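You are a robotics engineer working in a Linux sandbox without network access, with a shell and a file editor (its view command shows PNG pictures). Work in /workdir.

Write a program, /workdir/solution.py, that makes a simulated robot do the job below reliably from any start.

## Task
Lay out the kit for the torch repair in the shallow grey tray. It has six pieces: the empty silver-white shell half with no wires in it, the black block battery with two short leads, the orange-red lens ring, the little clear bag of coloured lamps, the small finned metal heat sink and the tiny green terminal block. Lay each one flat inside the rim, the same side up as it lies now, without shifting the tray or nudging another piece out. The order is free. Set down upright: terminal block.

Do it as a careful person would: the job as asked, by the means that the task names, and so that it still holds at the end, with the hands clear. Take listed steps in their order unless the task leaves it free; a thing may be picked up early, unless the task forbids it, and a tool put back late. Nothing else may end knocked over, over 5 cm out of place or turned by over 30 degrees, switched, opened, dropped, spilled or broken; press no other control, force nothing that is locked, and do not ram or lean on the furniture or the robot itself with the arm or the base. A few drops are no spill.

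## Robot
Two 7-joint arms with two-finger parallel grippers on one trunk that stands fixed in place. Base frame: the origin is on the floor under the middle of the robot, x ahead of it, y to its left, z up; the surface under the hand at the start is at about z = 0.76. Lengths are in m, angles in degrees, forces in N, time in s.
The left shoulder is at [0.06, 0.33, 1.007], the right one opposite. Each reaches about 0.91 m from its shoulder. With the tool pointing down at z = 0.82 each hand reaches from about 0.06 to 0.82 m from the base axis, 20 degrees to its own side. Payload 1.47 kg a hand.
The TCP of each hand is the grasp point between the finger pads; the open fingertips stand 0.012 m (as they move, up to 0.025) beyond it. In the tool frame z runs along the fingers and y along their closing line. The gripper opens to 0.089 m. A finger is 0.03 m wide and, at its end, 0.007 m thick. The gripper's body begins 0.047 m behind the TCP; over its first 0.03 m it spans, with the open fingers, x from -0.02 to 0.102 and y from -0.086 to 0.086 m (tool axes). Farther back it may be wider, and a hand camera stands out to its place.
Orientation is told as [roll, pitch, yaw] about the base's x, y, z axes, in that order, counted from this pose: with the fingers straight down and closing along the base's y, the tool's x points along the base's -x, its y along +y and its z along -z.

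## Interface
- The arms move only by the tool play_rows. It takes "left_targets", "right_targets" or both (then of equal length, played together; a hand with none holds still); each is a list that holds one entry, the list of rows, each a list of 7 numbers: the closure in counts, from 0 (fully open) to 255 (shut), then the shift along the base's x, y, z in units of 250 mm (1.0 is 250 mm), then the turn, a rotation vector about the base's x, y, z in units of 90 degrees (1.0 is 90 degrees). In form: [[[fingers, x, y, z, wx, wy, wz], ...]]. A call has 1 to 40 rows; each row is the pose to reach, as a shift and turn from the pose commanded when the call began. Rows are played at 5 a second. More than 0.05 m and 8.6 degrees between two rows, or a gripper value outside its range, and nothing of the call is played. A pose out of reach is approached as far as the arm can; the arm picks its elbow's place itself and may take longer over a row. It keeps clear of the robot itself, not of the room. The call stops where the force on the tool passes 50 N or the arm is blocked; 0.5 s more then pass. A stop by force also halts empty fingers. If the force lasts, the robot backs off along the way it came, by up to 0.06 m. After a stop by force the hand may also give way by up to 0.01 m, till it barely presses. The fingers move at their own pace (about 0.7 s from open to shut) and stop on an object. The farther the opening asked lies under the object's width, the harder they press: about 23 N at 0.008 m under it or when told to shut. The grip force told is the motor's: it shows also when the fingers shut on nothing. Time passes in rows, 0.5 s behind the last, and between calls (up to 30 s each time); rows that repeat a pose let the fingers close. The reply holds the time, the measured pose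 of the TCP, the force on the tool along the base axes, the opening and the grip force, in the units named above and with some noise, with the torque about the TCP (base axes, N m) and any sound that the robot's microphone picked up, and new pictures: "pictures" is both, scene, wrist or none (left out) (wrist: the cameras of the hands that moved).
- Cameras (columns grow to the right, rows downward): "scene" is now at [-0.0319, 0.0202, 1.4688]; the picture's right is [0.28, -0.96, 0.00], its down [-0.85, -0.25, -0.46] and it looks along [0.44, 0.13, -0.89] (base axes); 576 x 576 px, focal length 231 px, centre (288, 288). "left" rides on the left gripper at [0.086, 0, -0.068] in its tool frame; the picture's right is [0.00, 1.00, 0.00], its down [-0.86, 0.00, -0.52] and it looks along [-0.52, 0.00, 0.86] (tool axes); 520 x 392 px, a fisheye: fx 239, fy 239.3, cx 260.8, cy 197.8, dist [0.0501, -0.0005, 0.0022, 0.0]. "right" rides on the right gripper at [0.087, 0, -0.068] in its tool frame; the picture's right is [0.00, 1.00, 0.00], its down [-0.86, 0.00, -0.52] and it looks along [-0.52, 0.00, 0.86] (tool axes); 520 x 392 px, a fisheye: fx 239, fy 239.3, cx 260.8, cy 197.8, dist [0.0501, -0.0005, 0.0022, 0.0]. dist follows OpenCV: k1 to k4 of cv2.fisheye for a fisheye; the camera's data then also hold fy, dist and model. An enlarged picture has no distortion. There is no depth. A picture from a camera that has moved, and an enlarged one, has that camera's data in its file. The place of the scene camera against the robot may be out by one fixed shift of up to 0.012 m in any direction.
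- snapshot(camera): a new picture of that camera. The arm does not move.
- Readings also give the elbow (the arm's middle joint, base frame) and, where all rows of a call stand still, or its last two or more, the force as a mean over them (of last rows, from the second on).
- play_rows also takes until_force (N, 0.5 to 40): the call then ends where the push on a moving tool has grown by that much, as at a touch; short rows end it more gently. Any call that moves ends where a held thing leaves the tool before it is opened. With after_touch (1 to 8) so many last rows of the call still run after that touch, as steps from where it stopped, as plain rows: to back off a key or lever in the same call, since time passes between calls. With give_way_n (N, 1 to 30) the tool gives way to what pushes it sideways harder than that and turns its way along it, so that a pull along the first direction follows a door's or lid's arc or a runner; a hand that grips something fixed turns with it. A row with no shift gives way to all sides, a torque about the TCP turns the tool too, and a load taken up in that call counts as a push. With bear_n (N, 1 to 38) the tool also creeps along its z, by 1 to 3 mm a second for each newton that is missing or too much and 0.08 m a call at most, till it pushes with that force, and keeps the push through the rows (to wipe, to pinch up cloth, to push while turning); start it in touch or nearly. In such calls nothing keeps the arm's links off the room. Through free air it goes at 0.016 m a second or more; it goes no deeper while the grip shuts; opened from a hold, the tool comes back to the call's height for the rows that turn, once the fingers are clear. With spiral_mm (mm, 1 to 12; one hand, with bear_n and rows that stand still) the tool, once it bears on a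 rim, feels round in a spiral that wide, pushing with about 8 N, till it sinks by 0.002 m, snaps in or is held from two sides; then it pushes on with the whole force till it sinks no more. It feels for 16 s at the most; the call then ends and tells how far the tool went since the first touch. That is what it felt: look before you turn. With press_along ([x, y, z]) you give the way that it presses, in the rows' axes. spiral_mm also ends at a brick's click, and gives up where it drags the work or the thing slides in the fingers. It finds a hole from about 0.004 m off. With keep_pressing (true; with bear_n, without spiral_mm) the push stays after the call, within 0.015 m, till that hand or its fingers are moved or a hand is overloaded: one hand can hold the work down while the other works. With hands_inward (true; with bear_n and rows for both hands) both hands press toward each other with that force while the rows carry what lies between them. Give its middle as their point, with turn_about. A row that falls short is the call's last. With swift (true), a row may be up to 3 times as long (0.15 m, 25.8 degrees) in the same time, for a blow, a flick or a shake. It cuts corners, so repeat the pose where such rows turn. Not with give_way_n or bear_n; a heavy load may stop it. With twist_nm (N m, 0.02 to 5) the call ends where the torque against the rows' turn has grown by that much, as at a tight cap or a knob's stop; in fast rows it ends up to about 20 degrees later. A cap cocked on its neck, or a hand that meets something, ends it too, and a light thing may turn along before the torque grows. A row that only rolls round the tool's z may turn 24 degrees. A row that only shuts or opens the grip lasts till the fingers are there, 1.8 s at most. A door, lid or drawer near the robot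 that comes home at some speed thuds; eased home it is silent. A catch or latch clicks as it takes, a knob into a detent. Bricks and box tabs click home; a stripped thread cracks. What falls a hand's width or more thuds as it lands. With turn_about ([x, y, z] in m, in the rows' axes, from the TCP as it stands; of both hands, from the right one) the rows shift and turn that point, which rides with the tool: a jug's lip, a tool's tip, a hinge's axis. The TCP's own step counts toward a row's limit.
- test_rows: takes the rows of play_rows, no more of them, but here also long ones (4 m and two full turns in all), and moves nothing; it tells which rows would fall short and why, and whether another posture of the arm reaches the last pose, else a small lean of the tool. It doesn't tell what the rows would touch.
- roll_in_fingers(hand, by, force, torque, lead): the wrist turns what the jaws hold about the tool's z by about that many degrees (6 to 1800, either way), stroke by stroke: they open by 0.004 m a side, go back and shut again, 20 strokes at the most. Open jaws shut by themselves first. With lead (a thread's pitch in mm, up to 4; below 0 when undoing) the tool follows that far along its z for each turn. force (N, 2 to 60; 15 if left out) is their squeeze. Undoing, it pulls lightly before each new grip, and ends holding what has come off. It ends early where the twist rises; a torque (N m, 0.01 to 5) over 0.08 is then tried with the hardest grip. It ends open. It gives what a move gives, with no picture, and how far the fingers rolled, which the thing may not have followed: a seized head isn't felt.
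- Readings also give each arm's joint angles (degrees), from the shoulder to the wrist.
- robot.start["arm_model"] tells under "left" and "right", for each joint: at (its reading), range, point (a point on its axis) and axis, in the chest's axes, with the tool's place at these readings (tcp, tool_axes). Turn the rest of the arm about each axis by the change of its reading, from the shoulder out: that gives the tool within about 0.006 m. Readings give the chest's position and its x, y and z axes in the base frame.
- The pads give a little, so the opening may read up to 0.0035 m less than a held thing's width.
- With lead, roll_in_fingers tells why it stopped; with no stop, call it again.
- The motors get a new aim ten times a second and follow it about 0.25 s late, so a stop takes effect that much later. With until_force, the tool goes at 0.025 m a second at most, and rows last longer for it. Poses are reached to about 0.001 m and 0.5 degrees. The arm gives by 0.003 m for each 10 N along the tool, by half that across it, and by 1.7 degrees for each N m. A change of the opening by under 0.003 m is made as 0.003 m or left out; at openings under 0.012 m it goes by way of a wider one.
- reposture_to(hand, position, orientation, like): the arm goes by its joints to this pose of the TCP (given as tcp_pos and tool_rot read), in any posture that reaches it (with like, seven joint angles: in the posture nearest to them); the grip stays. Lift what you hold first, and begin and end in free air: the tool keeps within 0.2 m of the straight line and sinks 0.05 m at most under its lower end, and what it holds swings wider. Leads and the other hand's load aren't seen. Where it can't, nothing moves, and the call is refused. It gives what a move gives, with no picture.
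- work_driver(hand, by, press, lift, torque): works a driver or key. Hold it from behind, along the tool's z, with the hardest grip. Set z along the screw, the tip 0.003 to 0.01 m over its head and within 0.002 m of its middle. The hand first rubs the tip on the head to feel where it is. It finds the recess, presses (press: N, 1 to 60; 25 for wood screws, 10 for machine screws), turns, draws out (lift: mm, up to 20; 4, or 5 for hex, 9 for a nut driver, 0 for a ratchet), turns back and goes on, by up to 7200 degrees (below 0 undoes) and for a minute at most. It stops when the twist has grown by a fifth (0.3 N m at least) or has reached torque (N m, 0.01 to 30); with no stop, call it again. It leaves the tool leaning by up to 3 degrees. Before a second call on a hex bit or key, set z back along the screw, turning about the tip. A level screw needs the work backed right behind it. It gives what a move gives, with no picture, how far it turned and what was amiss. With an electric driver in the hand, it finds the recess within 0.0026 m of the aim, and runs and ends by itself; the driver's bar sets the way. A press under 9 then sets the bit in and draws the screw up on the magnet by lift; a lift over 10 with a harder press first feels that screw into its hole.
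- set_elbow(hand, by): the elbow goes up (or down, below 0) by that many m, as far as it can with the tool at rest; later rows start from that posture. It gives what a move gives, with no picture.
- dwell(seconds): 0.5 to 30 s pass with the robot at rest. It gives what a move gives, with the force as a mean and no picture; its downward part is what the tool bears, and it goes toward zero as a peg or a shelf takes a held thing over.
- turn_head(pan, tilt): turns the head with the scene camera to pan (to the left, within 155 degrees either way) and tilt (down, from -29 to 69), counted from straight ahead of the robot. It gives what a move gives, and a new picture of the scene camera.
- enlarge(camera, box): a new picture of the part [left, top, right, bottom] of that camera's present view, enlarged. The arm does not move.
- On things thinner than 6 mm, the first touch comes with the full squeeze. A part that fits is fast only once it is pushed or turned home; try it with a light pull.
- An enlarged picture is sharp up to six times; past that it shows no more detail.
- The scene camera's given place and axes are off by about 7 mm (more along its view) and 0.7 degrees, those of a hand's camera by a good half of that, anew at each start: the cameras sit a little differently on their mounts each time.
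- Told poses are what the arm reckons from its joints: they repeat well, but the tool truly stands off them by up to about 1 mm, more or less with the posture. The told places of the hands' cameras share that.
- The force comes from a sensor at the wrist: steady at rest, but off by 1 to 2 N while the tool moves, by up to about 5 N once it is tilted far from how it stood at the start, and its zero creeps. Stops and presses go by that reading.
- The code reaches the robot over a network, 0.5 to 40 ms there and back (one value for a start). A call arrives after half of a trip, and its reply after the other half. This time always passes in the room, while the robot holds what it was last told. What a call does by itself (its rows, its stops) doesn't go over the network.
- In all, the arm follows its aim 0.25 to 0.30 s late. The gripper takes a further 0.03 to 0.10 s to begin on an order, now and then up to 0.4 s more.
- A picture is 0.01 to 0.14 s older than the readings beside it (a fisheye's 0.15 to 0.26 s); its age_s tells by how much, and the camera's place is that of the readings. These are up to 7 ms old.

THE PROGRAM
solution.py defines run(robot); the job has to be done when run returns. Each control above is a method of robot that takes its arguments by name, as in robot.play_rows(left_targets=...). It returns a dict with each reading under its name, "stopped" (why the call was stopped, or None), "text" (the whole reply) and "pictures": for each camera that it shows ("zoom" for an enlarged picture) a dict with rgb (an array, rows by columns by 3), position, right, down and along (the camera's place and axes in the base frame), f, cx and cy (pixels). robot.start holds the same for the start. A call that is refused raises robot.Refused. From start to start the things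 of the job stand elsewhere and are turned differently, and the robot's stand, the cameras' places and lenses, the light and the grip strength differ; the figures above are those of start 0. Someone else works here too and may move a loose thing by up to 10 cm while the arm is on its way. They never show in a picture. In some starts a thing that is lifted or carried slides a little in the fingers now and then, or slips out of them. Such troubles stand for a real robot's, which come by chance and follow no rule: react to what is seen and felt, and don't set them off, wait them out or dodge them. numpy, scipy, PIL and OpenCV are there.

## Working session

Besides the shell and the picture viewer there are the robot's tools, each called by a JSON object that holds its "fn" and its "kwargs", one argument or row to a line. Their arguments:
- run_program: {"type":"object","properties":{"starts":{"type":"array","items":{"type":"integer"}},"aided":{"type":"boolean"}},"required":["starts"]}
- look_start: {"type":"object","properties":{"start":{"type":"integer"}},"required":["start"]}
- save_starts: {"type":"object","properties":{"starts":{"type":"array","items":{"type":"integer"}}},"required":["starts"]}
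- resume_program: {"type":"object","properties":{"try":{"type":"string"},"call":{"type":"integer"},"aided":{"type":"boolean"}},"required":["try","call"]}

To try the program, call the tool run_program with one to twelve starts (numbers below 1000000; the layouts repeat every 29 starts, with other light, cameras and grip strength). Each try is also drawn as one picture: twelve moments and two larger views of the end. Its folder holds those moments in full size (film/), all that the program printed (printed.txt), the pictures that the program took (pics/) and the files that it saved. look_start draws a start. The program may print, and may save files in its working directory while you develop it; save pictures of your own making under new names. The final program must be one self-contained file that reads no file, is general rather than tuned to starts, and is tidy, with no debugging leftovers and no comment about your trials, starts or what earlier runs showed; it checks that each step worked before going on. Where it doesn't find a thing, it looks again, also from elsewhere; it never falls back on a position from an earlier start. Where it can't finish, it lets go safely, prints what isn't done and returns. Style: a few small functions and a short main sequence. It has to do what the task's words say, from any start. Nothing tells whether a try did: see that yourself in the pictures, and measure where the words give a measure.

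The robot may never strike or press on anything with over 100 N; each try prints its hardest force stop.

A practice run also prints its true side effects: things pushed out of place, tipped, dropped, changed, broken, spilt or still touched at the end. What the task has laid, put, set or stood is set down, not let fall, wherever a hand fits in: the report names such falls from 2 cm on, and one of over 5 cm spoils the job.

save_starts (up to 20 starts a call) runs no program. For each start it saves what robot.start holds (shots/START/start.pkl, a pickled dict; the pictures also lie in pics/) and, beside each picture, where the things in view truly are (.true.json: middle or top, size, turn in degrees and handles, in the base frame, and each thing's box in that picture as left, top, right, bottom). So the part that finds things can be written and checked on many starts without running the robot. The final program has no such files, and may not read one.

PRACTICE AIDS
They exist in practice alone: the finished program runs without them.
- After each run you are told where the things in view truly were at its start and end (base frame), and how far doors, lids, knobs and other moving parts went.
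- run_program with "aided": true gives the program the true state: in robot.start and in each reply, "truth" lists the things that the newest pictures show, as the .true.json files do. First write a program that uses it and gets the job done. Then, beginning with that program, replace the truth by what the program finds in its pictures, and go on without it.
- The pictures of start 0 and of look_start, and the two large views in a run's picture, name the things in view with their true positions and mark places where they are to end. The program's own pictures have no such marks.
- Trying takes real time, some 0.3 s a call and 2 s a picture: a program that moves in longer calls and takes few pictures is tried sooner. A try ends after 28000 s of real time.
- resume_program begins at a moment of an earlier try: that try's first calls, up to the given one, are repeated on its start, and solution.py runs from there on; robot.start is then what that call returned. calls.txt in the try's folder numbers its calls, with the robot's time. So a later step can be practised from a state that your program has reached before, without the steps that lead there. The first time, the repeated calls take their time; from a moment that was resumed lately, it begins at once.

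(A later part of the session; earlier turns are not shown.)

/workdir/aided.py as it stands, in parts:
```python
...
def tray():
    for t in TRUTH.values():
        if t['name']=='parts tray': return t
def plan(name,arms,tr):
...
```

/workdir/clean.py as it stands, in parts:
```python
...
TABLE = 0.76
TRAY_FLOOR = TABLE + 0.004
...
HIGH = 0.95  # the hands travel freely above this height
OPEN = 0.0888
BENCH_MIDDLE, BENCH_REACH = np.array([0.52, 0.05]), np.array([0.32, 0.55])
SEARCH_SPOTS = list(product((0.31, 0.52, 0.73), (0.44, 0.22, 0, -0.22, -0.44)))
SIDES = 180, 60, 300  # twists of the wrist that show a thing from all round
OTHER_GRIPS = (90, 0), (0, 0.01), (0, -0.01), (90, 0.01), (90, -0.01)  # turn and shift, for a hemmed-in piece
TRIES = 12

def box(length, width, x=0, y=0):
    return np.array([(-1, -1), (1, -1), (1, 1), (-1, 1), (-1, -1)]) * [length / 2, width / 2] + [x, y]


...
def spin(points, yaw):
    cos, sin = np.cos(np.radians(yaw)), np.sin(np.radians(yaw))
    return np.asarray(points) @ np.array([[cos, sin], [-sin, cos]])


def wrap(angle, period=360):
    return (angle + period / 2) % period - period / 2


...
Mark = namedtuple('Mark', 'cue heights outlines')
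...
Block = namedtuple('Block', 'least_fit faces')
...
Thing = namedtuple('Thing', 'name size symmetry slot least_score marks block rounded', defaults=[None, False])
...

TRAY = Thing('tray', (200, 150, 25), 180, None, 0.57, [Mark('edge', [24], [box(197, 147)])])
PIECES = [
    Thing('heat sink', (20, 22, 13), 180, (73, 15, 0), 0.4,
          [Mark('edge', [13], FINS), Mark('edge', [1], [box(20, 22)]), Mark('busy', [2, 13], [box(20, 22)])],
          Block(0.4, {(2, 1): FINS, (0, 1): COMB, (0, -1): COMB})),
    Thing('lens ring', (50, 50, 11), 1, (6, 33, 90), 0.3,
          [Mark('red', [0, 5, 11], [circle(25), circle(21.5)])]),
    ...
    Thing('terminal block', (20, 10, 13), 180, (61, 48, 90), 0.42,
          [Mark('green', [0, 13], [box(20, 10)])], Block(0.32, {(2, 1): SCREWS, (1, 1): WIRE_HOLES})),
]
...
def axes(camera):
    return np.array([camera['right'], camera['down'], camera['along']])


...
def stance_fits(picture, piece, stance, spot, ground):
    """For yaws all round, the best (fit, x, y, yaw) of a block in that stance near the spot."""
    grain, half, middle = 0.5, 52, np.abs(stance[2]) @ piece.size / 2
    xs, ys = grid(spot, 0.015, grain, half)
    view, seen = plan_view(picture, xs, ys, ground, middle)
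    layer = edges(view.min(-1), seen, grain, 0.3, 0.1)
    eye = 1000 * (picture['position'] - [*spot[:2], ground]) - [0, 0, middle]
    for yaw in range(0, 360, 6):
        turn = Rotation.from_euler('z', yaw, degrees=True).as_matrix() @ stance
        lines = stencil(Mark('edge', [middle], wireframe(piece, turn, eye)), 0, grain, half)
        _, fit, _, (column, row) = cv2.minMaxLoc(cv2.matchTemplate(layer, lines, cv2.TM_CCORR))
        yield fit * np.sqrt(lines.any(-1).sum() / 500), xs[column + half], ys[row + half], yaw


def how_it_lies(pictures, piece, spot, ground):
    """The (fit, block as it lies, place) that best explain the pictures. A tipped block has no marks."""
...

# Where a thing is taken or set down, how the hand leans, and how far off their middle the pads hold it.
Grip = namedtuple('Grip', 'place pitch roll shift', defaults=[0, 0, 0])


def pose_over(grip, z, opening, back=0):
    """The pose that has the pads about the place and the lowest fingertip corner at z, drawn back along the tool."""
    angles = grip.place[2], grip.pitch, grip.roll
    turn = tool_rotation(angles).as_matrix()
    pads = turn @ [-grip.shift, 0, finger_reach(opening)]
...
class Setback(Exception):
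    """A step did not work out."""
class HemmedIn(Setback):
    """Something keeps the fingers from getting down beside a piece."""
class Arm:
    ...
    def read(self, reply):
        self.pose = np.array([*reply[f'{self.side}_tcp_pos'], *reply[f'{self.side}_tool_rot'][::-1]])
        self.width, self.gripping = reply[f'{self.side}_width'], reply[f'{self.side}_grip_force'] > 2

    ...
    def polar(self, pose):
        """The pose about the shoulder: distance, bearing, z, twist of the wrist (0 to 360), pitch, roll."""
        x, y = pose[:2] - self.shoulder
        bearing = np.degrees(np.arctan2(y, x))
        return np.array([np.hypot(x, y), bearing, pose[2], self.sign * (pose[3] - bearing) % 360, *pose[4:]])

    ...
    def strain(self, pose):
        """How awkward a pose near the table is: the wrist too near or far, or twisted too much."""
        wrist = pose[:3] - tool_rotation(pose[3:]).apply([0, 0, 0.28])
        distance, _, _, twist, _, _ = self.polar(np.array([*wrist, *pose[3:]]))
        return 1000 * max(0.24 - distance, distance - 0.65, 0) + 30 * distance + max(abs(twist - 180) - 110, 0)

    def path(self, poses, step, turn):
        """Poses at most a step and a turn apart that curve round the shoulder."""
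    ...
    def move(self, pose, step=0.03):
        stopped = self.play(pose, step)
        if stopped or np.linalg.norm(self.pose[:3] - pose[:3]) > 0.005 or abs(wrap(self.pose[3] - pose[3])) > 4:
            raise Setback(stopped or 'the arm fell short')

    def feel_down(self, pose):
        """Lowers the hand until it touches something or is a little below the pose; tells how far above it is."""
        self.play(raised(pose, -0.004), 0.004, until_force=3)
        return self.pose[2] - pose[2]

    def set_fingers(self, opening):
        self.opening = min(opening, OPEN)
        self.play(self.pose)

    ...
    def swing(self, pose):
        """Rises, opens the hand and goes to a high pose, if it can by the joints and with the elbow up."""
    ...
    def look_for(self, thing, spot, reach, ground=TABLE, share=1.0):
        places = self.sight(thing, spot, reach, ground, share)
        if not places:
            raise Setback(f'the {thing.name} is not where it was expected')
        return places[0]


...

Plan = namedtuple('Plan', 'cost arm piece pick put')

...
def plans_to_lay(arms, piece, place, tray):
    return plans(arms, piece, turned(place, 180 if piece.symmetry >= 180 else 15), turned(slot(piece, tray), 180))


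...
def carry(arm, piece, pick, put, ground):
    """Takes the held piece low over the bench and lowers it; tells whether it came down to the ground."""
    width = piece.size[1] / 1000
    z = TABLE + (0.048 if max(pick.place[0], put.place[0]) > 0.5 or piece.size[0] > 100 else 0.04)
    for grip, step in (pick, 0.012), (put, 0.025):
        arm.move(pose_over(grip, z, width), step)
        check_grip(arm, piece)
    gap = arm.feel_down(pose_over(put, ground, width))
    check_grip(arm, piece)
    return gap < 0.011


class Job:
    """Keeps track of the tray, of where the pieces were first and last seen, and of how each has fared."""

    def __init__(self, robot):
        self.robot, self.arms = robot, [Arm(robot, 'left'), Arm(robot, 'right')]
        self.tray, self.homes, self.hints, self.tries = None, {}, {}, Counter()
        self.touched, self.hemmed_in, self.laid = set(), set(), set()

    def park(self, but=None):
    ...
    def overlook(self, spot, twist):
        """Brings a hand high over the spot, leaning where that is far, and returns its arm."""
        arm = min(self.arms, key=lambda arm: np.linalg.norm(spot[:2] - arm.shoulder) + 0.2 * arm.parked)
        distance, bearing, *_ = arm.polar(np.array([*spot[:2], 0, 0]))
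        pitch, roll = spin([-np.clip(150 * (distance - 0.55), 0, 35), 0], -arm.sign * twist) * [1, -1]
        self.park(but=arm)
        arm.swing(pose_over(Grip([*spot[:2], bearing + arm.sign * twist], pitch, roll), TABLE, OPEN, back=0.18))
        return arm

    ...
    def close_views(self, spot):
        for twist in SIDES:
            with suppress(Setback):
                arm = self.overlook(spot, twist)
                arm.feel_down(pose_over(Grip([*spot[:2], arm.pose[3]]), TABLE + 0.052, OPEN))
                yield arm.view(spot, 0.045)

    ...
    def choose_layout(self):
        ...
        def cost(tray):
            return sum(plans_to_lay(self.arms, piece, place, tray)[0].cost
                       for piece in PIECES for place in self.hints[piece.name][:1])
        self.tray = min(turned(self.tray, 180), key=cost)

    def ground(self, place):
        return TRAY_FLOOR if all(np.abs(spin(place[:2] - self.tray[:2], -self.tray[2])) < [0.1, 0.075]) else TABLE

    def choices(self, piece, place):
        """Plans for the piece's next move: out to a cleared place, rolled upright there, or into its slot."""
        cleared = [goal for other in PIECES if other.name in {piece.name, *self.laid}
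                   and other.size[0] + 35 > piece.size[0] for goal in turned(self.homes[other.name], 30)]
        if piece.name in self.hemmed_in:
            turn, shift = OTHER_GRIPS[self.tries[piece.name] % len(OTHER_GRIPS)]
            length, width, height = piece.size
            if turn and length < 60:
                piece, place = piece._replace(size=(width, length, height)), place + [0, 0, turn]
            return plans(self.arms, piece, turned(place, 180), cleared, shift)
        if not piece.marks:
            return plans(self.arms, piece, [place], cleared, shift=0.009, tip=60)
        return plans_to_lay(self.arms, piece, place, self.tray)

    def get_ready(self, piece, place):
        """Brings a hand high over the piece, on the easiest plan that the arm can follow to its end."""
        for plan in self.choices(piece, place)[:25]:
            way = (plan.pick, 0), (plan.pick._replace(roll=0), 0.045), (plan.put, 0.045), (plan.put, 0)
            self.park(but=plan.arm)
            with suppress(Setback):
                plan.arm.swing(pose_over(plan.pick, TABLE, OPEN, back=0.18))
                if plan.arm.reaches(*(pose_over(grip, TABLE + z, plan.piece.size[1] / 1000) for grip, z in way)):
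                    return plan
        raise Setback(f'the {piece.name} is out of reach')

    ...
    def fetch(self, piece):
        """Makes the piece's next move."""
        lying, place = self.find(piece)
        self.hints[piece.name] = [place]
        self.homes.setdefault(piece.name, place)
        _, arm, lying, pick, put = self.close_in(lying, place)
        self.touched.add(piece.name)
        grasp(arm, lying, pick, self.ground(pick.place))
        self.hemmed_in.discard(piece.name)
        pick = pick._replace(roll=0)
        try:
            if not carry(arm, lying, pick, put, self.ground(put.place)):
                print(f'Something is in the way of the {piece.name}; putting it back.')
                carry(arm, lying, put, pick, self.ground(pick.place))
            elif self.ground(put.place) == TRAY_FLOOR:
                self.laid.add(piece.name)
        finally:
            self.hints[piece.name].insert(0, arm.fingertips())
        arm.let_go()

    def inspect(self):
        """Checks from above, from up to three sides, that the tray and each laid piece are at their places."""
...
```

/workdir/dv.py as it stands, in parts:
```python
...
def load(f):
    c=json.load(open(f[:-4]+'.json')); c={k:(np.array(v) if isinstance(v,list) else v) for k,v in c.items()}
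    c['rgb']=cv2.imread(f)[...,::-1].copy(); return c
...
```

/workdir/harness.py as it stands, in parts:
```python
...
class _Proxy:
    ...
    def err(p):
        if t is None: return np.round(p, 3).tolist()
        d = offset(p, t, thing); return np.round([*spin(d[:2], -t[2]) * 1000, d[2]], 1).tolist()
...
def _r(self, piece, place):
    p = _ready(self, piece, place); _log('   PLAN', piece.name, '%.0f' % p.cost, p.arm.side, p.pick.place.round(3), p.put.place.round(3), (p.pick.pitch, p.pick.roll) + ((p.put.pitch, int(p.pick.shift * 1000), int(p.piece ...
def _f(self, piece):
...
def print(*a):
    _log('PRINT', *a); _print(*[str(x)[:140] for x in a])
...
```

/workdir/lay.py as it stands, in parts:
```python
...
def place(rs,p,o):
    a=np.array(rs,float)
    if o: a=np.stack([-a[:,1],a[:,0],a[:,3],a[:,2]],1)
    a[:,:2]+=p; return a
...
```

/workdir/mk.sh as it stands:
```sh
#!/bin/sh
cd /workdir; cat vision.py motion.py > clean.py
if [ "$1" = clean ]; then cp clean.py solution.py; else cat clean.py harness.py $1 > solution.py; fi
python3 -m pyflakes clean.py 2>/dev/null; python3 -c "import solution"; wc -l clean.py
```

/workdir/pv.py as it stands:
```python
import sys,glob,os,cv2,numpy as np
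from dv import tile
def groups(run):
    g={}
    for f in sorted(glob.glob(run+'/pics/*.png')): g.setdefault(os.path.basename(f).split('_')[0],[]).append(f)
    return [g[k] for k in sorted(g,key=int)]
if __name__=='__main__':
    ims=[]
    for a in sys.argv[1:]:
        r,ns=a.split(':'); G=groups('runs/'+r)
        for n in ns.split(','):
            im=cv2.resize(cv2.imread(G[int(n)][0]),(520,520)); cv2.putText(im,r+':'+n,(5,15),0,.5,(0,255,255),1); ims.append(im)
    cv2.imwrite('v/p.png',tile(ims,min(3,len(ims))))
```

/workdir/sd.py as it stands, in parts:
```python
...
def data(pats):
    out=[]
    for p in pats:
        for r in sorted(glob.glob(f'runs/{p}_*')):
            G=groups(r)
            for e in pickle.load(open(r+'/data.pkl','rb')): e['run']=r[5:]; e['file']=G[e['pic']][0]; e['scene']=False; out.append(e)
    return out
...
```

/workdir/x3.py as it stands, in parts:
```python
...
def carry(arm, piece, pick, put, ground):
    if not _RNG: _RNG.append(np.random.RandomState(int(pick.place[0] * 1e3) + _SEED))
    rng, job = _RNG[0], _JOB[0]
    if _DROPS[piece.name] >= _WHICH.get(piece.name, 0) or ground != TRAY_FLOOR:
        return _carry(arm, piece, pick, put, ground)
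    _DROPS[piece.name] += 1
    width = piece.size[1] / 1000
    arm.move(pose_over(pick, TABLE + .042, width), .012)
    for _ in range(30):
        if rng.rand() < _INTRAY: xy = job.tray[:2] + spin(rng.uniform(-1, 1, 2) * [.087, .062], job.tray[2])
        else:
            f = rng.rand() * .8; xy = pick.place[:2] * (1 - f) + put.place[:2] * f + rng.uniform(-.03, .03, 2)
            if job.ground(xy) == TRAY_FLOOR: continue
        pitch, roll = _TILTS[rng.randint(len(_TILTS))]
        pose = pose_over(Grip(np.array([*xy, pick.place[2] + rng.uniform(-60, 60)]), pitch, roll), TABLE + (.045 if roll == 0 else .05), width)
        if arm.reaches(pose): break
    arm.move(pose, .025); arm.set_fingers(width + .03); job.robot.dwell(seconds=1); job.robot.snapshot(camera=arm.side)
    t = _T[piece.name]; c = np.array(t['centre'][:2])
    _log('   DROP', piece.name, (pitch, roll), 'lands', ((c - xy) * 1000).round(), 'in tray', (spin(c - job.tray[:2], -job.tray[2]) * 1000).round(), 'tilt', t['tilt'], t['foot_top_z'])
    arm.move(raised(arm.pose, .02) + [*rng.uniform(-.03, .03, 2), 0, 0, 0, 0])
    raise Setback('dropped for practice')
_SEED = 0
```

```bash
cd /workdir && for s in 27 28; do echo "=== $s"; grep -E "DROP|LIES|PLAN" runs/019_start$s/log.txt | cut -c1-170 | head -26; done; grep -B8 -A3 "battery is not in the fingers" runs/019_start21/log.txt | cut -c1-200
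```

```text
=== 27
   PLAN heat sink 31 left [  0.236  -0.249 142.603] [  0.254   0.008 180.   ] (0, 0)
   DROP heat sink (0, 0) lands [10.  5.] in tray [ 44. -53.] tilt 90 [0.764, 0.784]
   LIES pic32 heat sink 3 fit 0.72 [13. 22. 20.] tipped truth 90 [0.764, 0.784] spot off [-1.  6.] err [-0. -0.] yaw 0.0 -90.0
   PLAN heat sink 42 left [0.283 0.076 0.   ] [  0.236  -0.249 442.603] (-15, 0, 45, 9, 22)
   LIES pic40 heat sink 3 fit 0.67 [13. 22. 20.] tipped truth 90 [0.764, 0.784] spot off [-6. 15.] err [ 0. -0.] yaw 0.0 -89.0
   PLAN heat sink 28 right [  0.283   0.075 270.   ] [  0.236  -0.249 232.603] (-10, 0, -10, 10, 13)
   LIES pic48 heat sink 3 fit 0.67 [13. 22. 20.] tipped truth 90 [0.764, 0.784] spot off [-7. -7.] err [-0.  1.] yaw 0.0 -89.0
   PLAN heat sink 29 left [ 0.283  0.076 90.   ] [  0.236  -0.249 412.603] (0, 0, 0, -10, 13)
   LIES pic56 heat sink 3 fit 0.71 [13. 22. 20.] tipped truth 90 [0.764, 0.784] spot off [-5.  5.] err [0. 0.] yaw 0.0 -89.0
   PLAN heat sink 28 right [  0.283   0.075 270.   ] [  0.236  -0.249 232.603] (-10, 0, -10, 0, 13)
   LIES pic66 heat sink 3 fit 0.58 [13. 22. 20.] tipped truth 90 [0.76, 0.78] spot off [-1. -4.] err [-0. -0.] yaw 324.0 -127.0
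   PLAN heat sink 68 left [  0.237  -0.248 324.   ] [  0.236  -0.249 442.603] (0, 0, 60, 9, 22)
   LIES pic76 heat sink 3 fit 0.79 [20 22 13] up truth 0 [0.76, 0.773] spot off [ 0. -0.] err [ 0. -1.] yaw 264.0 -7.0
   PLAN heat sink 29 right [  0.237  -0.243 264.   ] [  0.254   0.008 360.   ] (-15, 0)
   PLAN lens ring 41 left [  0.73    0.036 135.81 ] [  0.321  -0.01  450.   ] (20, 0)
   PLAN battery 26 right [  0.442  -0.161 241.63 ] [  0.272   0.047 270.   ] (0, 0)
   PLAN bag of lamps 29 right [  0.441  -0.344 283.287] [  0.324   0.059 270.   ] (0, 0)
   PLAN shell half 31 left [  0.26    0.268 206.106] [  0.382   0.027 450.   ] (-10, 0)
   PLAN terminal block 25 right [  0.453  -0.289 262.5  ] [  0.266  -0.025 270.   ] (0, 0)
   DROP terminal block (0, 50) lands [50.  7.] in tray [-6. 34.] tilt 0 [0.767, 0.78]
   LIES pic129 terminal block 3 fit 0.54 [20 10 13] up truth 0 [0.767, 0.78] spot off [ 3. -2.] err [-0.  1.] yaw 48.0 -131.0
   PLAN terminal block 25 right [  0.333  -0.01  228.   ] [  0.266  -0.025 270.   ] (0, 0)
   LIES pic141 terminal block 3 fit 0.53 [20 10 13] up truth 0 [0.767, 0.78] spot off [-3.  1.] err [0. 0.] yaw 48.0 -131.0
   PLAN terminal block 24 left [  0.334  -0.011 138.   ] [  0.26    0.268 536.106] (-5, 0, -5, 10, 20)
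   LIES pic153 terminal block 3 fit 0.53 [20 10 13] up truth 0 [0.767, 0.78] spot off [-2.  2.] err [ 1. -0.] yaw 48.0 -131.0
   PLAN terminal block 25 right [  0.335  -0.011 318.   ] [  0.441  -0.344 253.287] (0, 0, 0, -10, 20)
=== 28
   PLAN heat sink 33 right [  0.419  -0.294 125.259] [  0.439   0.068 277.085] (0, 0)
   DROP heat sink (45, 30) lands [11. 38.] in tray [132. -14.] tilt 90 [0.76, 0.782]
   LIES pic32 heat sink 3 fit 0.24 [20 22 13] up truth 90 [0.76, 0.782] spot off [-44. -41.] err [-48. -46.] yaw 168.0 97.0
   LIES pic38 heat sink 3 fit 0.56 [13. 20. 22.] tipped truth 90 [0.76, 0.782] spot off [-0.  8.] err [-0. -1.] yaw 96.0 97.0
   PLAN heat sink 30 left [ 0.417  0.005 96.   ] [  0.419  -0.294 455.259] (0, 0, 60, 9, 20)
   LIES pic48 heat sink 3 fit 0.83 [20 22 13] up truth 0 [0.76, 0.773] spot off [-3. -0.] err [-1. -1.] yaw 6.0 -84.0
   PLAN heat sink 30 right [  0.419  -0.287 186.   ] [  0.439   0.068 277.085] (0, 0)
   PLAN lens ring 39 left [  0.728   0.083 180.81 ] [  0.448   0.137 547.085] (15, 0)
   PLAN battery 27 right [  0.263  -0.079 223.504] [  0.398   0.081 547.085] (0, 0)
   PLAN bag of lamps 29 right [  0.383  -0.139 148.476] [  0.38    0.131 547.085] (0, 0)
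   PLAN shell half 24 left [  0.361   0.466 183.183] [  0.404   0.193 547.085] (0, 0)
   PLAN terminal block 29 left [  0.368  -0.033 165.   ] [  0.47    0.084 547.085] (0, 0)
   DROP terminal block (60, 0) lands [  3. -40.] in tray [6. 1.] tilt 90 [0.764, 0.774]
   LIES pic101 terminal block 3 fit 0.48 [13. 20. 10.] tipped truth 90 [0.764, 0.774] spot off [-3.  0.] err [-0. -1.] yaw 162.0 -108.0
   PLAN terminal block 22 left [  0.417   0.132 162.   ] [  0.368  -0.033 465.   ] (0, 0, 60, 9, 20)
   LIES pic109 terminal block 3 fit 0.50 [13. 20. 10.] tipped truth 90 [0.764, 0.774] spot off [-2. -3.] err [-0. -1.] yaw 162.0 -108.0
   PLAN terminal block 22 left [  0.417   0.132 252.   ] [  0.361   0.466 303.183] (0, 0, 0, 10, 13)
   LIES pic117 terminal block 3 fit 0.50 [13. 20. 10.] tipped truth 90 [0.764, 0.774] spot off [-3. -2.] err [-0. -1.] yaw 162.0 -108.0
   PLAN terminal block 22 left [  0.417   0.132 432.   ] [  0.361   0.466 123.183] (0, 0, 0, -10, 13)
   LIES pic125 terminal block 3 fit 0.52 [13. 20. 10.] tipped truth 90 [0.764, 0.774] spot off [-3. -1.] err [-0. -1.] yaw 162.0 -108.0
   PLAN terminal block 22 left [  0.417   0.132 252.   ] [  0.361   0.466 303.183] (0, 0, 0, 0, 13)
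   LIES pic133 terminal block 3 fit 0.50 [13. 20. 10.] tipped truth 90 [0.764, 0.774] spot off [-2.  1.] err [-0. -1.] yaw 162.0 -108.0
   PLAN terminal block 23 left [  0.417   0.132 162.   ] [  0.361   0.466 213.183] (0, 0, 0, 10, 20)
   LIES pic141 terminal block 3 fit 0.49 [13. 20. 10.] tipped truth 90 [0.764, 0.774] spot off [-2. -3.] err [ 0. -1.] yaw 162.0 -108.0
   PLAN terminal block 22 left [  0.417   0.132 162.   ] [  0.361   0.466 213.183] (0, 0, 0, -10, 20)
   LIES pic149 terminal block 3 fit 0.51 [13. 20. 10.] tipped truth 90 [0.764, 0.774] spot off [-3. -1.] err [ 0. -1.] yaw 162.0 -108.0
   LOC pic64 battery 0.02 need 0.46 [('0.89', [0.8, 1.0, -0.9]), ('0.28', [-15.7, -0.8, 10.0]), ('0.11', [17.6, 5.3, 29.3])] 0.1s
211 play r 1  [0.3863, -0.2456, 0.8205] [-0.1, 0.0, -75.2] 0.0363 0.2 [0.1, 0.0, -0.4] [31, -10, -17, 155, -5, 35, -86] 324.4 
212 play r 3 F [0.3885, -0.2456, 0.812] [-0.2, 0.0, -74.7] 0.0363 0.0 [0.2, 0.3, -0.4] [31, -8, -17, 155, -4, 33, -88] 325.6 
   LOC pic66 battery 0.008 need 0.46 [('0.89', [0.8, 1.0, -0.9])] 0.0s
216 play r 8 F [0.3889, -0.2456, 0.785] [-0.1, 0.0, -74.7] 0.036 0.1 [-0.3, 0.0, 0.7] [31, -3, -17, 156, -2, 27, -90] 329.0 stopped in row 8 (right hand): the force on the tool changed by as much as w
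217 play r 1  [0.3876, -0.2457, 0.786] [0.4, -0.1, -75.2] 0.0363 0.0 [0.1, 0.1, -0.3] [31, -3, -17, 156, -2, 27, -89] 329.8 
218 play r 1  [0.3876, -0.2457, 0.7861] [0.4, -0.1, -75.2] 0.0219 22.2 [0.2, 0.1, -0.3] [31, -3, -17, 156, -2, 27, -89] 330.8 
219 play r 4  [0.3882, -0.2458, 0.826] [-0.1, 0.0, -74.7] 0.0213 1.7 [0.1, 0.1, -0.2] [30, -11, -16, 154, -5, 36, -87] 332.1 
PRINT Setback with the battery: the battery is not in the fingers
220 play r 1  [0.3882, -0.2457, 0.826] [-0.1, 0.0, -74.7] 0.0285 0.1 [0.0, 0.2, -0.4] [30, -11, -16, 154, -5, 36, -87] 333.1 
221 play r 4  [0.3884, -0.246, 0.8659] [0.0, 0.0, -74.7] 0.0285 0.1 [-0.3, 0.3, -0.3] [30, -17, -16, 152, -6, 45, -86] 334.5 
== FETCH battery tray [  0.3586   0.0517 177.4578] err [-1.4  0.7  0.5]
```

```bash
cd /workdir && grep -E "LOC|LIES" runs/019_start25/log.txt | sed -n 16,32p | cut -c1-200; python3 pv.py 019_start25:38,52,54,56,58,60
```

```text
   LOC pic30 heat sink 0.115 need 0.20 [('0.28', [4.8, -5.0, 5.9]), ('0.24', [4.3, 2.2, -3.8]), ('0.23', [133.0, -21.5, -40.4])] 0.7s
   LIES pic36 heat sink 3 fit 0.65 [13. 22. 20.] tipped truth 90 [0.76, 0.78] spot off [-7. -0.] err [-1.  0.] yaw 48.0 140.0
   LOC pic38 heat sink 0.115 need 0.20 [('0.25', [111.9, -18.6, -39.4]), ('0.24', [105.4, -4.1, -43.2]), ('0.21', [1.3, 18.6, 1.1])] 0.7s
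   LIES pic44 heat sink 3 fit 0.30 [13. 20. 22.] tipped truth 180 [0.76, 0.773] spot off [-87. -72.] err [-74. -80.] yaw 252.0 139.0
   LIES pic50 heat sink 3 fit 0.34 [13. 20. 22.] tipped truth 180 [0.76, 0.773] spot off [-72. -77.] err [-74. -85.] yaw 252.0 139.0
   LIES pic56 heat sink 3 fit 0.40 [22. 20. 13.] tipped truth 180 [0.76, 0.773] spot off [ 13. -13.] err [-0. -0.] yaw 318.0 139.0
   LIES pic62 heat sink 3 fit 0.38 [22. 20. 13.] tipped truth 180 [0.76, 0.773] spot off [ 9. 10.] err [-1. -1.] yaw 138.0 139.0
   LOC pic64 heat sink 0.115 need 0.40 [('0.25', [103.2, -4.7, -49.0]), ('0.22', [111.7, -12.4, -12.4]), ('0.18', [111.7, 9.6, -4.7])] 0.7s
   LOC pic75 heat sink [0.32 0.55] need 0.36 [('0.34', [104.6, -81.6, -4.7]), ('0.32', [-433.0, -110.6, -37.4]), ('0.30', [-606.5, -103.8, -22.0])] 4.6s
   LOC pic77 heat sink 0.115 need 0.40 [('0.24', [-276.8, -371.5, 82.0]), ('0.20', [-210.3, -421.1, 41.6]), ('0.20', [-250.4, -335.1, 68.6])] 0.7s
   LOC pic79 heat sink 0.115 need 0.40 [('0.24', [-262.9, -333.8, 66.6]), ('0.23', [-256.1, -307.4, 76.3]), ('0.23', [-234.1, -308.4, 74.3])] 0.7s
   LOC pic81 heat sink 0.115 need 0.40 [('0.35', [103.4, -74.7, -10.5]), ('0.26', [-103.0, -78.7, 47.4]), ('0.22', [102.3, -122.0, -51.7])] 0.6s
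   LOC pic83 heat sink 0.115 need 0.40 [('0.33', [104.4, -74.4, -10.5]), ('0.17', [173.9, -88.4, 37.7]), ('0.17', [99.3, -9.1, -59.4])] 0.6s
   LOC pic85 heat sink 0.115 need 0.40 [('0.20', [415.6, 92.0, -49.0]), ('0.17', [331.1, 75.8, 89.7]), ('0.17', [305.1, 24.9, 43.5])] 0.6s
   LOC pic87 heat sink 0.115 need 0.40 [('0.30', [-491.6, -177.7, -31.7]), ('0.29', [-467.7, -146.3, -33.6]), ('0.27', [-480.6, -163.9, -35.5])] 0.5s
   LOC pic89 heat sink 0.115 need 0.40 [('0.31', [-429.2, -99.8, -41.3]), ('0.28', [-364.8, -80.2, 53.1]), ('0.25', [-442.8, -92.7, -33.6])] 0.5s
   LOC pic91 heat sink 0.115 need 0.40 [('0.22', [-85.6, 119.5, 53.1]), ('0.21', [-167.7, 83.5, -2.8]), ('0.18', [-6.4, -3.0, -37.4])] 0.5s
```

View /workdir/v/p.png

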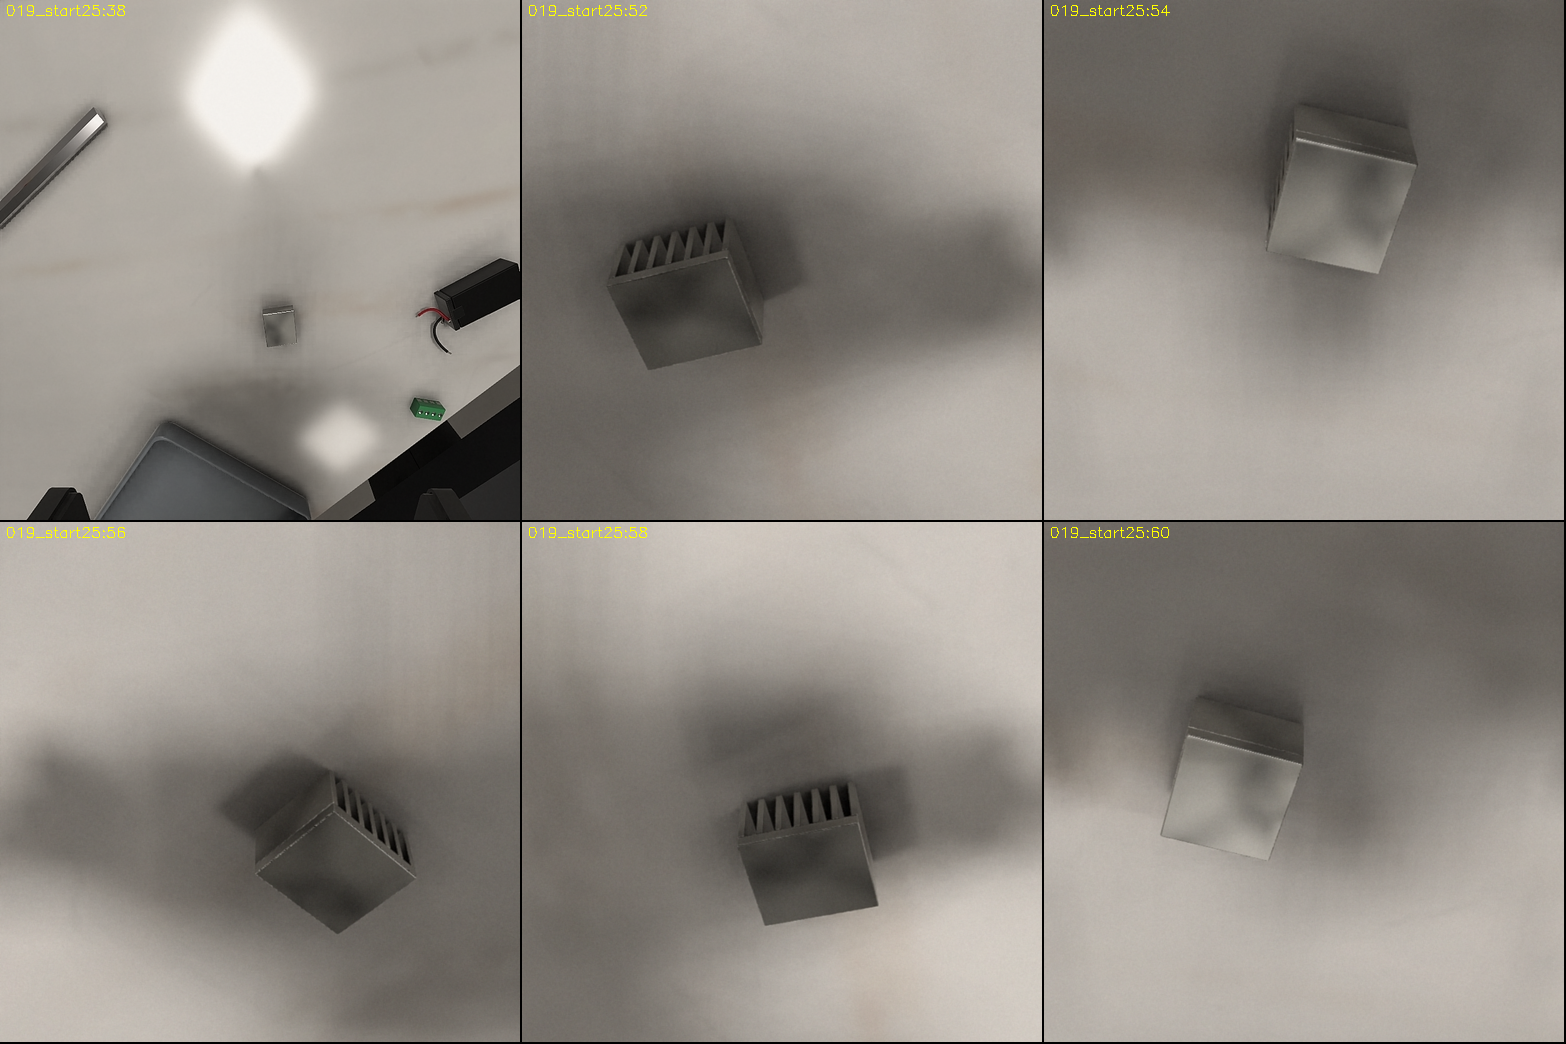

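```bash
cd /workdir && cat pv.py | head -20; cat sd.py; cat w10.py; ls runs/019_start25/pics | sed -n 100,108p; cat runs/019_start25/pics/$(ls runs/019_start25/pics | grep zoom.json | sed -n 30p)
```

```text
import sys,glob,os,cv2,numpy as np
from dv import tile
def groups(run):
    g={}
    for f in sorted(glob.glob(run+'/pics/*.png')): g.setdefault(os.path.basename(f).split('_')[0],[]).append(f)
    return [g[k] for k in sorted(g,key=int)]
if __name__=='__main__':
    ims=[]
    for a in sys.argv[1:]:
        r,ns=a.split(':'); G=groups('runs/'+r)
        for n in ns.split(','):
            im=cv2.resize(cv2.imread(G[int(n)][0]),(520,520)); cv2.putText(im,r+':'+n,(5,15),0,.5,(0,255,255),1); ims.append(im)
    cv2.imwrite('v/p.png',tile(ims,min(3,len(ims))))
import glob,pickle,cv2,numpy as np
from pv import groups
def data(pats):
    out=[]
    for p in pats:
        for r in sorted(glob.glob(f'runs/{p}_*')):
            G=groups(r)
            for e in pickle.load(open(r+'/data.pkl','rb')): e['run']=r[5:]; e['file']=G[e['pic']][0]; e['scene']=False; out.append(e)
    return out
if __name__=='__main__':
    from dv import tile
    D=data(['016']); ims=[]
    for e in D:
        if e['kind']=='close':
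            im=cv2.imread(e['file']); h=len(im); im=cv2.resize(im[h//4:-h//4,h//4:-h//4],(220,220)); cv2.putText(im,'%s %d'%(e['stance'],e['pic']),(2,12),0,.4,(0,255,255),1); ims.append(im)
    cv2.imwrite('v/p.png',tile(ims,6))
from w1 import data,pic,label,np,Pool,C,TH,wrap
G={}
for e in data(['016','017']):
    if e['kind']=='hover': G.setdefault((e['run'],e['name'],tuple(e['truth']['centre']),e['truth']['tilt'],e['truth']['yaw']),[]).append(e)
def job(k):
    v=G[k][:3]; rng=np.random.default_rng(int(k[2][0]*1e4)); c=np.array(k[2][:2]); spot=c+C.spin([.01,0],rng.uniform(0,360))
    fit,ly,p=C.how_it_lies([pic(e) for e in v],TH[k[1]],spot,.76)
    return k[1][:4],label(v[0]),round(fit,2),np.round(ly.size).astype(int).tolist(),bool(ly.marks),((p[:2]-c)*1000).round().tolist(),int(wrap(p[2]-v[0]['yaw']))
for r in sorted(Pool().map(job,list(G),1)): print(*r)
1034_right.png
1035_zoom.json
1035_zoom.png
1039_left.json
1039_left.png
1040_zoom.json
1040_zoom.png
1043_left.json
1043_left.png
{"position": [0.6039, 0.2012, 1.0192], "right": [-0.2341, -0.9722, -0.0002], "down": [-0.8329, 0.2005, 0.5159], "along": [-0.5014, 0.1209, -0.8566], "f": 379.8, "cx": 256.7, "cy": 420.4, "age_s": 0.195}
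```

```bash
cd /workdir && cat > lies.py <<'E'
"""dataset of multi-view stance cases: experiments 016/017 and LIES lines of later runs"""
import re,glob,json,pickle,numpy as np,cv2,os
from pv import groups
import clean as C
TH={p.name:p for p in C.PIECES}
def cases(runs):
    from w1 import data,label
    out=[]; G={}
    for e in data(['016','017']):
        if e['kind']=='hover': G.setdefault((e['run'],e['name'],tuple(e['truth']['centre']),e['truth']['tilt'],e['truth']['yaw']),[]).append(e)
    for k,v in G.items():
        rng=np.random.default_rng(int(k[2][0]*1e4)); c=np.array(k[2][:2])
        out.append(dict(id=k[0]+':%d'%v[0]['pic'],name=k[1],views=[(e['file'],e['cam']) for e in v[:3]],spot=c+C.spin([.01,0],rng.uniform(0,360)),centre=c,ground=.76,tilt=k[3],h=round((v[0]['truth']['foot_top_z'][1]-v[0]['truth']['foot_top_z'][0])*1000),pos=True))
    for p in runs:
        for r in sorted(glob.glob(f'runs/{p}_*')):
            if not os.path.exists(r+'/rec.pkl'): continue
            Gs=groups(r); R=pickle.load(open(r+'/rec.pkl','rb')); err={}; seen=[]
            js=lambda n:json.load(open(Gs[n][0][:-4]+'.json')); side=lambda n:Gs[n-1][0].split('_')[-1]
            for e in R:
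                if np.ndim(e['reach'])==0: j=js(e['pic']); err[side(e['pic'])]=C.axes(j)@(np.array(e['cam']['position'])-j['position'])
            for l in open(r+'/log.txt'):
                m=re.match(r'   LIES pic(\d+) (\D+) (\d) fit .* truth (\S+) \[(\S+), (\S+)\] spot off \[(.*?)\]',l)
                if not m: continue
                n,name,cnt=int(m[1]),m[2],int(m[3]); off=np.array(m[7].split(),float)/1000
                e=[e for e in R if e['pic']<n][-1]; c=np.array(e['truth'][C_TN[name] if 0 else name]['centre'][:2]); spot=c+off
                key=(name,*np.round(spot/.02),m[4])
                if key in seen: continue
                seen.append(key); views=[]
                for q in range(n-2*(cnt-1),n+1,2):
                    j=js(q); j['position']=np.array(j['position'])+err.get(side(q),np.zeros(3))@C.axes(j); views.append((Gs[q][0],j))
                d=np.abs(off).max()
                if .016<d<.035: continue
                out.append(dict(id=r[5:]+':%d'%n,name=name,views=views,spot=spot,centre=c,ground=.764 if float(m[5])>.762 and d<.02 else .76,tilt=float(m[4]),h=round((float(m[6])-float(m[5]))*1000),pos=d<=.016))
    return out
def pics(c): return [dict(cam,rgb=cv2.imread(f)[...,::-1].copy()) for f,cam in c['views']]
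if __name__=='__main__':
    import sys,collections
    D=cases(sys.argv[1:]); pickle.dump(D,open('lies.pkl','wb')); print(collections.Counter((c['name'],c['pos'],c['tilt'] if c['pos'] else '') for c in D))
E
python3 lies.py 019
cat > w11.py <<'E'
import pickle,numpy as np,sys,cv2
from multiprocessing import Pool
from lies import pics,TH,C
cv2.setNumThreads(1)
D=pickle.load(open('lies.pkl','rb'))
def job(c):
    fit,ly,p=C.how_it_lies(pics(c),TH[c['name']],c['spot'],c['ground'])
    ok=abs(ly.size[2]-c['h'])<1.5 and bool(ly.marks)==(c['tilt']<20) and np.abs(p[:2]-c['centre']).max()<.004
    return fit,ok
def report(R):
    for name in ('heat sink','terminal block'):
        for t in (0,90,180):
            r=[(round(f,2),ok,c['id']) for (f,ok),c in zip(R,D) if c['name']==name and c['pos'] and abs(c['tilt']-t)<20]
            if r: print('  ',name,t,len(r),sorted(f for f,_,_ in r)[:5],'wrong',[(f,i) for f,ok,i in r if not ok])
        print('  ',name,'neg',sorted([(round(f,2),c['id'][4:]) for (f,ok),c in zip(R,D) if c['name']==name and not c['pos']])[::-1][:5])
if __name__=='__main__':
    report(Pool(2).map(job,D,1))
E
time python3 w11.py | sed 's/np.float64//g'
```

```text
Counter({('heat sink', True, 0): 17, ('heat sink', np.False_, ''): 14, ('heat sink', True, 90): 13, ('terminal block', True, 0): 12, ('terminal block', True, 90): 12, ('terminal block', np.False_, ''): 7, ('terminal block', True, 180): 4, ('heat sink', np.True_, 180.0): 2, ('heat sink', True, 150): 1})
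   heat sink 0 17 [(0.5), (0.52), (0.53), (0.73), (0.73)] wrong [((0.5), '016_start18:17'), ((0.53), '017_start17:17'), ((0.78), '019_start26:44')]
   heat sink 90 13 [(0.54), (0.54), (0.56), (0.56), (0.57)] wrong []
   heat sink 180 2 [(0.39), (0.4)] wrong []
   heat sink neg [((0.34), 'start25:50'), ((0.3), 'start25:44'), ((0.3), 'start21:30'), ((0.25), 'start25:567'), ((0.25), 'start25:325')]
   terminal block 0 12 [(0.41), (0.43), (0.46), (0.47), (0.48)] wrong []
   terminal block 90 12 [(0.37), (0.38), (0.41), (0.42), (0.43)] wrong []
   terminal block 180 4 [(0.38), (0.42), (0.43), (0.5)] wrong []
   terminal block neg [((0.3), 'start21:379'), ((0.28), 'start21:171'), ((0.19), 'start21:136'), ((0.04), 'start21:107'), ((0.03), 'start21:153')]
real	2m22.768s
user	4m39.258s
sys	0m0.772s
```

```bash
cd /workdir && cat > w12.py <<'E'
from w11 import *
import w11,inspect
src=inspect.getsource(C.stance_fits)
keep=[c for c in D if c['name']=='heat sink' and (not c['pos'] or c['tilt']>100)]+[c for c in D if c['name']=='heat sink' and c['pos'] and c['tilt']==90][:4]+[c for c in D if c['name']!='heat sink' and not c['pos']][:4]+[c for c in D if c['name']!='heat sink' and c['pos'] and c['tilt']>0][::3]
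w11.D=keep
for a,b in [('0.3, 0.1)','0.3, 0.05)'),('0.3, 0.1)','0.3, 0.025)'),('0.3, 0.1)','0.2, 0.06)')]:
    exec(src.replace(a,b),C.__dict__); print(b); report(Pool(2).map(job,keep,1))
E
time python3 w12.py | sed 's/np.float64//g'
```

```text
0.3, 0.05)
   heat sink 90 4 [(0.61), (0.65), (0.66), (0.71)] wrong []
   heat sink 180 2 [(0.48), (0.48)] wrong []
   heat sink neg [((0.38), 'start25:50'), ((0.38), 'start21:30'), ((0.37), 'start25:44'), ((0.31), 'start28:32'), ((0.31), 'start25:567')]
   terminal block 90 5 [(0.46), (0.47), (0.51), (0.57), (0.58)] wrong []
   terminal block 180 1 [(0.43)] wrong []
   terminal block neg [((0.31), 'start21:171'), ((0.22), 'start21:136'), ((0.07), 'start21:153'), ((0.06), 'start21:107')]
0.3, 0.025)
   heat sink 90 4 [(0.65), (0.7), (0.7), (0.76)] wrong []
   heat sink 180 2 [(0.53), (0.53)] wrong []
   heat sink neg [((0.44), 'start25:44'), ((0.44), 'start21:30'), ((0.42), 'start25:50'), ((0.38), 'start28:32'), ((0.37), 'start25:567')]
   terminal block 90 5 [(0.48), (0.49), (0.54), (0.58), (0.6)] wrong []
   terminal block 180 1 [(0.47)] wrong []
   terminal block neg [((0.32), 'start21:171'), ((0.23), 'start21:136'), ((0.12), 'start21:153'), ((0.11), 'start21:107')]
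0.2, 0.06)
   heat sink 90 4 [(0.59), (0.62), (0.62), (0.68)] wrong []
   heat sink 180 2 [(0.45), (0.46)] wrong []
   heat sink neg [((0.36), 'start21:30'), ((0.33), 'start25:50'), ((0.32), 'start25:44'), ((0.29), 'start25:567'), ((0.29), 'start25:248')]
   terminal block 90 5 [(0.42), (0.43), (0.48), (0.53), (0.55)] wrong []
   terminal block 180 1 [(0.4)] wrong []
   terminal block neg [((0.29), 'start21:171'), ((0.22), 'start21:136'), ((0.06), 'start21:153'), ((0.05), 'start21:107')]
real	2m30.620s
user	4m55.039s
sys	0m1.079s
```

```bash
cd /workdir && cp vision.py vision_v2.py && cp motion.py motion_v2.py && python3 - <<'E'
def sub(s,a,b,n=1):
    assert s.count(a)==n,(a,s.count(a)); return s.replace(a,b)
s=open('vision.py').read()
s=sub(s,"grain, 0.3, 0.1)","grain, 0.3, 0.05)")
s=sub(s,"Block(0.4, ","Block(0.43, ")
s=sub(s,"Block(0.32, ","Block(0.36, ")
s=sub(s,"OTHER_GRIPS = (90, 0), (0, 0.01), (0, -0.01), (90, 0.01), (90, -0.01)  # turn and shift, for a hemmed-in piece\n",
"OTHER_GRIPS = (90, 0), (0, 0.01), (90, 0.01)  # turn and shift, for a hemmed-in piece\n")
open('vision.py','w').write(s)
s=open('motion.py').read()
s=sub(s,'''# Where a thing is taken or set down, how the hand leans, and how far off their middle the pads hold it.
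Grip = namedtuple('Grip', 'place pitch roll shift', defaults=[0, 0, 0])


def pose_over(grip, z, opening, back=0):
    """The pose that has the pads about the place and the lowest fingertip corner at z, drawn back along the tool."""
    angles = grip.place[2], grip.pitch, grip.roll
''','''# Where a thing is taken or set down, its width between the pads, how the hand leans and is turned against it,
# and how far off their middle the pads hold it.
Grip = namedtuple('Grip', 'place width pitch roll turn shift', defaults=[OPEN, 0, 0, 0, 0])


def pose_over(grip, z, opening=None, back=0):
    """The pose that has the pads about the place and the lowest fingertip corner at z, drawn back along the tool."""
    angles, opening = (grip.place[2] + grip.turn, grip.pitch, grip.roll), opening or grip.width
''')
a=s.index("Plan = namedtuple"); b=s.index("class Job:")
s=s[:a]+'''Plan = namedtuple('Plan', 'cost arm pick put')


def offset(place, origin, thing):
    """From the origin to the place, turning no farther than the thing's grasp needs."""
    return np.array([*(place[:2] - origin[:2]), wrap(place[2] - origin[2], min(thing.symmetry, 180))])


def turned(place, step):
    return [place + [0, 0, turn] for turn in range(0, 360, step)]


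def slot(piece, tray):
    return tray + [*spin(piece.slot[:2], tray[2]) / 1000, piece.slot[2]]


def overlap(*boxes):
    """How two (place, size) rectangles overlap: 0 not at all, 1 in part, 2 one within the other."""
    rectangles = [((1000 * x, 1000 * y), size[:2], yaw) for (x, y, yaw), size in boxes]
    return cv2.rotatedRectangleIntersection(*rectangles)[0]


def grips(piece, place, turn=0, shift=0):
    return [Grip(start, piece.size[0 if turn else 1] / 1000, turn=turn, shift=shift)
            for start in turned(place, 180 if piece.symmetry >= 180 else 15)]


def plans(arms, piece, holds, goals, tip=0):
    """Ways to take the piece by one of the holds to one of the goals, pitching it over by the tip, easiest first."""
    found = []
    rolls = [roll for roll in (0, -6, 6, -12, 12) if np.radians(abs(roll)) * (holds[0].width + 0.007) < 0.005]
    for arm, hold, goal, pitch, roll in product(arms, holds, goals, range(-15, min(35, 70 - tip), 5), rolls):
        pick = hold._replace(pitch=pitch, roll=roll, shift=hold.shift or np.clip(0.0006 * pitch, -0.009, 0.009))
        put = pick._replace(place=goal, pitch=pitch + tip, roll=0)
        first, last = pose_over(pick, TABLE), pose_over(put, TABLE)
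        twist = abs(arm.polar(first)[3] - arm.polar(last)[3])
        leaning = (abs(pitch) / 2 + 1.5 * abs(roll)) * (12 if piece.rounded else 1)
        found.append(Plan(arm.strain(first) + arm.strain(last) + twist / 20 + leaning, arm, pick, put))
    return sorted(found, key=lambda plan: plan.cost)


def check_grip(arm, grip):
    if not arm.gripping or abs(arm.width - grip.width) > 0.006:
        raise Setback('it is not in the fingers')


def grasp(arm, piece, pick, ground):
    arm.set_fingers(pick.width + SPARE[ground])
    arm.feel_down(pose_over(pick, ground + piece.size[2] / 1000 + 0.012, arm.opening))
    if piece.marks:
        arm.look_for(piece, pick.place, 0.008, ground, share=0.7)
    gap = arm.feel_down(pose_over(pick, ground, arm.opening))
    if gap > 0.004:
        raise HemmedIn('the fingers do not get down beside it')
    arm.move(pose_over(pick, ground + gap + 0.0005))
    arm.set_fingers(pick.width - 0.008)
    check_grip(arm, pick)


def carry(arm, piece, pick, put, ground):
    """Takes the held piece low over the bench and lowers it; tells whether it came down to the ground."""
    z = TABLE + (0.048 if max(pick.place[0], put.place[0]) > 0.5 or piece.size[0] > 100 else 0.04)
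    for grip, step in (pick, 0.012), (put, 0.025):
        arm.move(pose_over(grip, z), step)
        check_grip(arm, grip)
    gap = arm.feel_down(pose_over(put, ground))
    check_grip(arm, put)
    return gap < 0.011


'''+s[b:]
s=sub(s,"arm.swing(pose_over(Grip([*spot[:2], bearing + arm.sign * twist], pitch, roll), TABLE, OPEN, back=0.18))",
"arm.swing(pose_over(Grip([*spot[:2], bearing + arm.sign * twist], OPEN, pitch, roll), TABLE, back=0.18))")
s=sub(s,"TABLE + 0.052, OPEN))","TABLE + 0.052))")
s=sub(s,"""            return sum(plans_to_lay(self.arms, piece, place, tray)[0].cost
""","""            return sum(plans(self.arms, piece, grips(piece, place), turned(slot(piece, tray), 180))[0].cost
""")
a=s.index("    def ground(self"); b=s.index("    def get_ready")
s=s[:a]+'''    def ground(self, place):
        return TRAY_FLOOR if overlap((place, (1, 1)), (self.tray, TRAY.size)) else TABLE

    def has_room(self, grip):
        """Whether the fingers can open round the piece and keep off the tray's wall and the laid pieces."""
        opening = grip.width + SPARE[self.ground(grip.place)]
        fingers = pose_over(grip, TABLE)[[0, 1, 3]], (32, 1000 * opening + 16)
        return opening < OPEN and overlap(fingers, (self.tray, TRAY_WALL)) != 1 and not any(
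            overlap(fingers, (slot(piece, self.tray), piece.size)) for piece in PIECES if piece.name in self.laid)

    def choices(self, piece, place):
        """Plans for the piece's next move: out to a cleared place, rolled upright there, or into its slot."""
        cleared = [goal for other in PIECES if other.name in {piece.name, *self.laid}
                   and other.size[0] + 35 > piece.size[0] for goal in turned(self.homes[other.name], 30)]
        usual = grips(piece, place) if piece.marks else grips(piece, place, shift=0.009)[:1]
        usual = [grip for grip in usual if self.has_room(grip)]
        if piece.name in self.hemmed_in or not usual:
            others = [grip for way in OTHER_GRIPS for grip in grips(piece, place, *way) if self.has_room(grip)]
            if not others:
                raise Setback('there is no room for the fingers')
            return plans(self.arms, piece, [others[self.tries[piece.name] % len(others)]], cleared)
        if not piece.marks:
            return plans(self.arms, piece, usual, cleared, tip=60)
        return plans(self.arms, piece, usual, turned(slot(piece, self.tray), 180))

'''+s[b:]
s=sub(s,"pose_over(grip, TABLE + z, plan.piece.size[1] / 1000) for","pose_over(grip, TABLE + z) for")
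s=sub(s,"_, arm, lying, pick, put = self.close_in","_, arm, pick, put = self.close_in")
open('motion.py','w').write(s)
s=open('vision.py').read()
s=sub(s,"OPEN = 0.0888\n","OPEN = 0.0888\nSPARE = {TABLE: 0.014, TRAY_FLOOR: 0.008}  # how much wider than a piece the fingers open on each ground\n")
s=sub(s,"TRAY = Thing('tray', (200, 150, 25), 180, None, 0.57, [Mark('edge', [24], [box(197, 147)])])","TRAY_WALL = 197, 147\nTRAY = Thing('tray', (200, 150, 25), 180, None, 0.57, [Mark('edge', [24], [box(*TRAY_WALL)])])")
open('vision.py','w').write(s)
s=open('harness.py').read()
s=sub(s,"int(p.piece.size[1]))","p.pick.turn)")
open('harness.py','w').write(s)
s=open('x3.py').read()
s=sub(s,"width = piece.size[1] / 1000","width = pick.width")
s=sub(s,"pick.place[2] + rng.uniform(-60, 60)]), pitch, roll)","pick.place[2] + rng.uniform(-60, 60)]), width, pitch, roll)")
s=sub(s,"        pitch, roll = _TILTS","        if xy[0] < .3: continue\n        pitch, roll = _TILTS")
s=sub(s,"_SEED = 0","_SEED = 0\nTRIES = 7")
open('x3.py','w').write(s)
E
./mk.sh x3.py; python3 - <<'E'
import sys; sys.path.insert(0,'/workdir')
from clean import *
print(overlap((np.array([.4,.1,30.]),(1,1)),(np.array([.4,.1,0.]),TRAY.size)),overlap((np.array([.6,.1,30.]),(1,1)),(np.array([.4,.1,0.]),TRAY.size)),overlap((np.array([.5,.1,30.]),(32,40.5)),(np.array([.4,.1,0.]),TRAY.size)))
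j=Job.__new__(Job); j.tray=np.array([.4,.1,20.]); j.laid=set()
for p in PIECES:
    j.laid={q.name for q in PIECES if q is not p}
    a=j.has_room(grips(p,slot(p,j.tray))[0]); j.laid={q.name for q in PIECES[:[x.name for x in PIECES].index(p.name)]}
    print(p.name,a,j.has_room(grips(p,slot(p,j.tray))[0]))
E
```

```text
708 clean.py
2 0 1
heat sink False True
lens ring True True
battery True True
bag of lamps True True
shell half True True
terminal block True True
```

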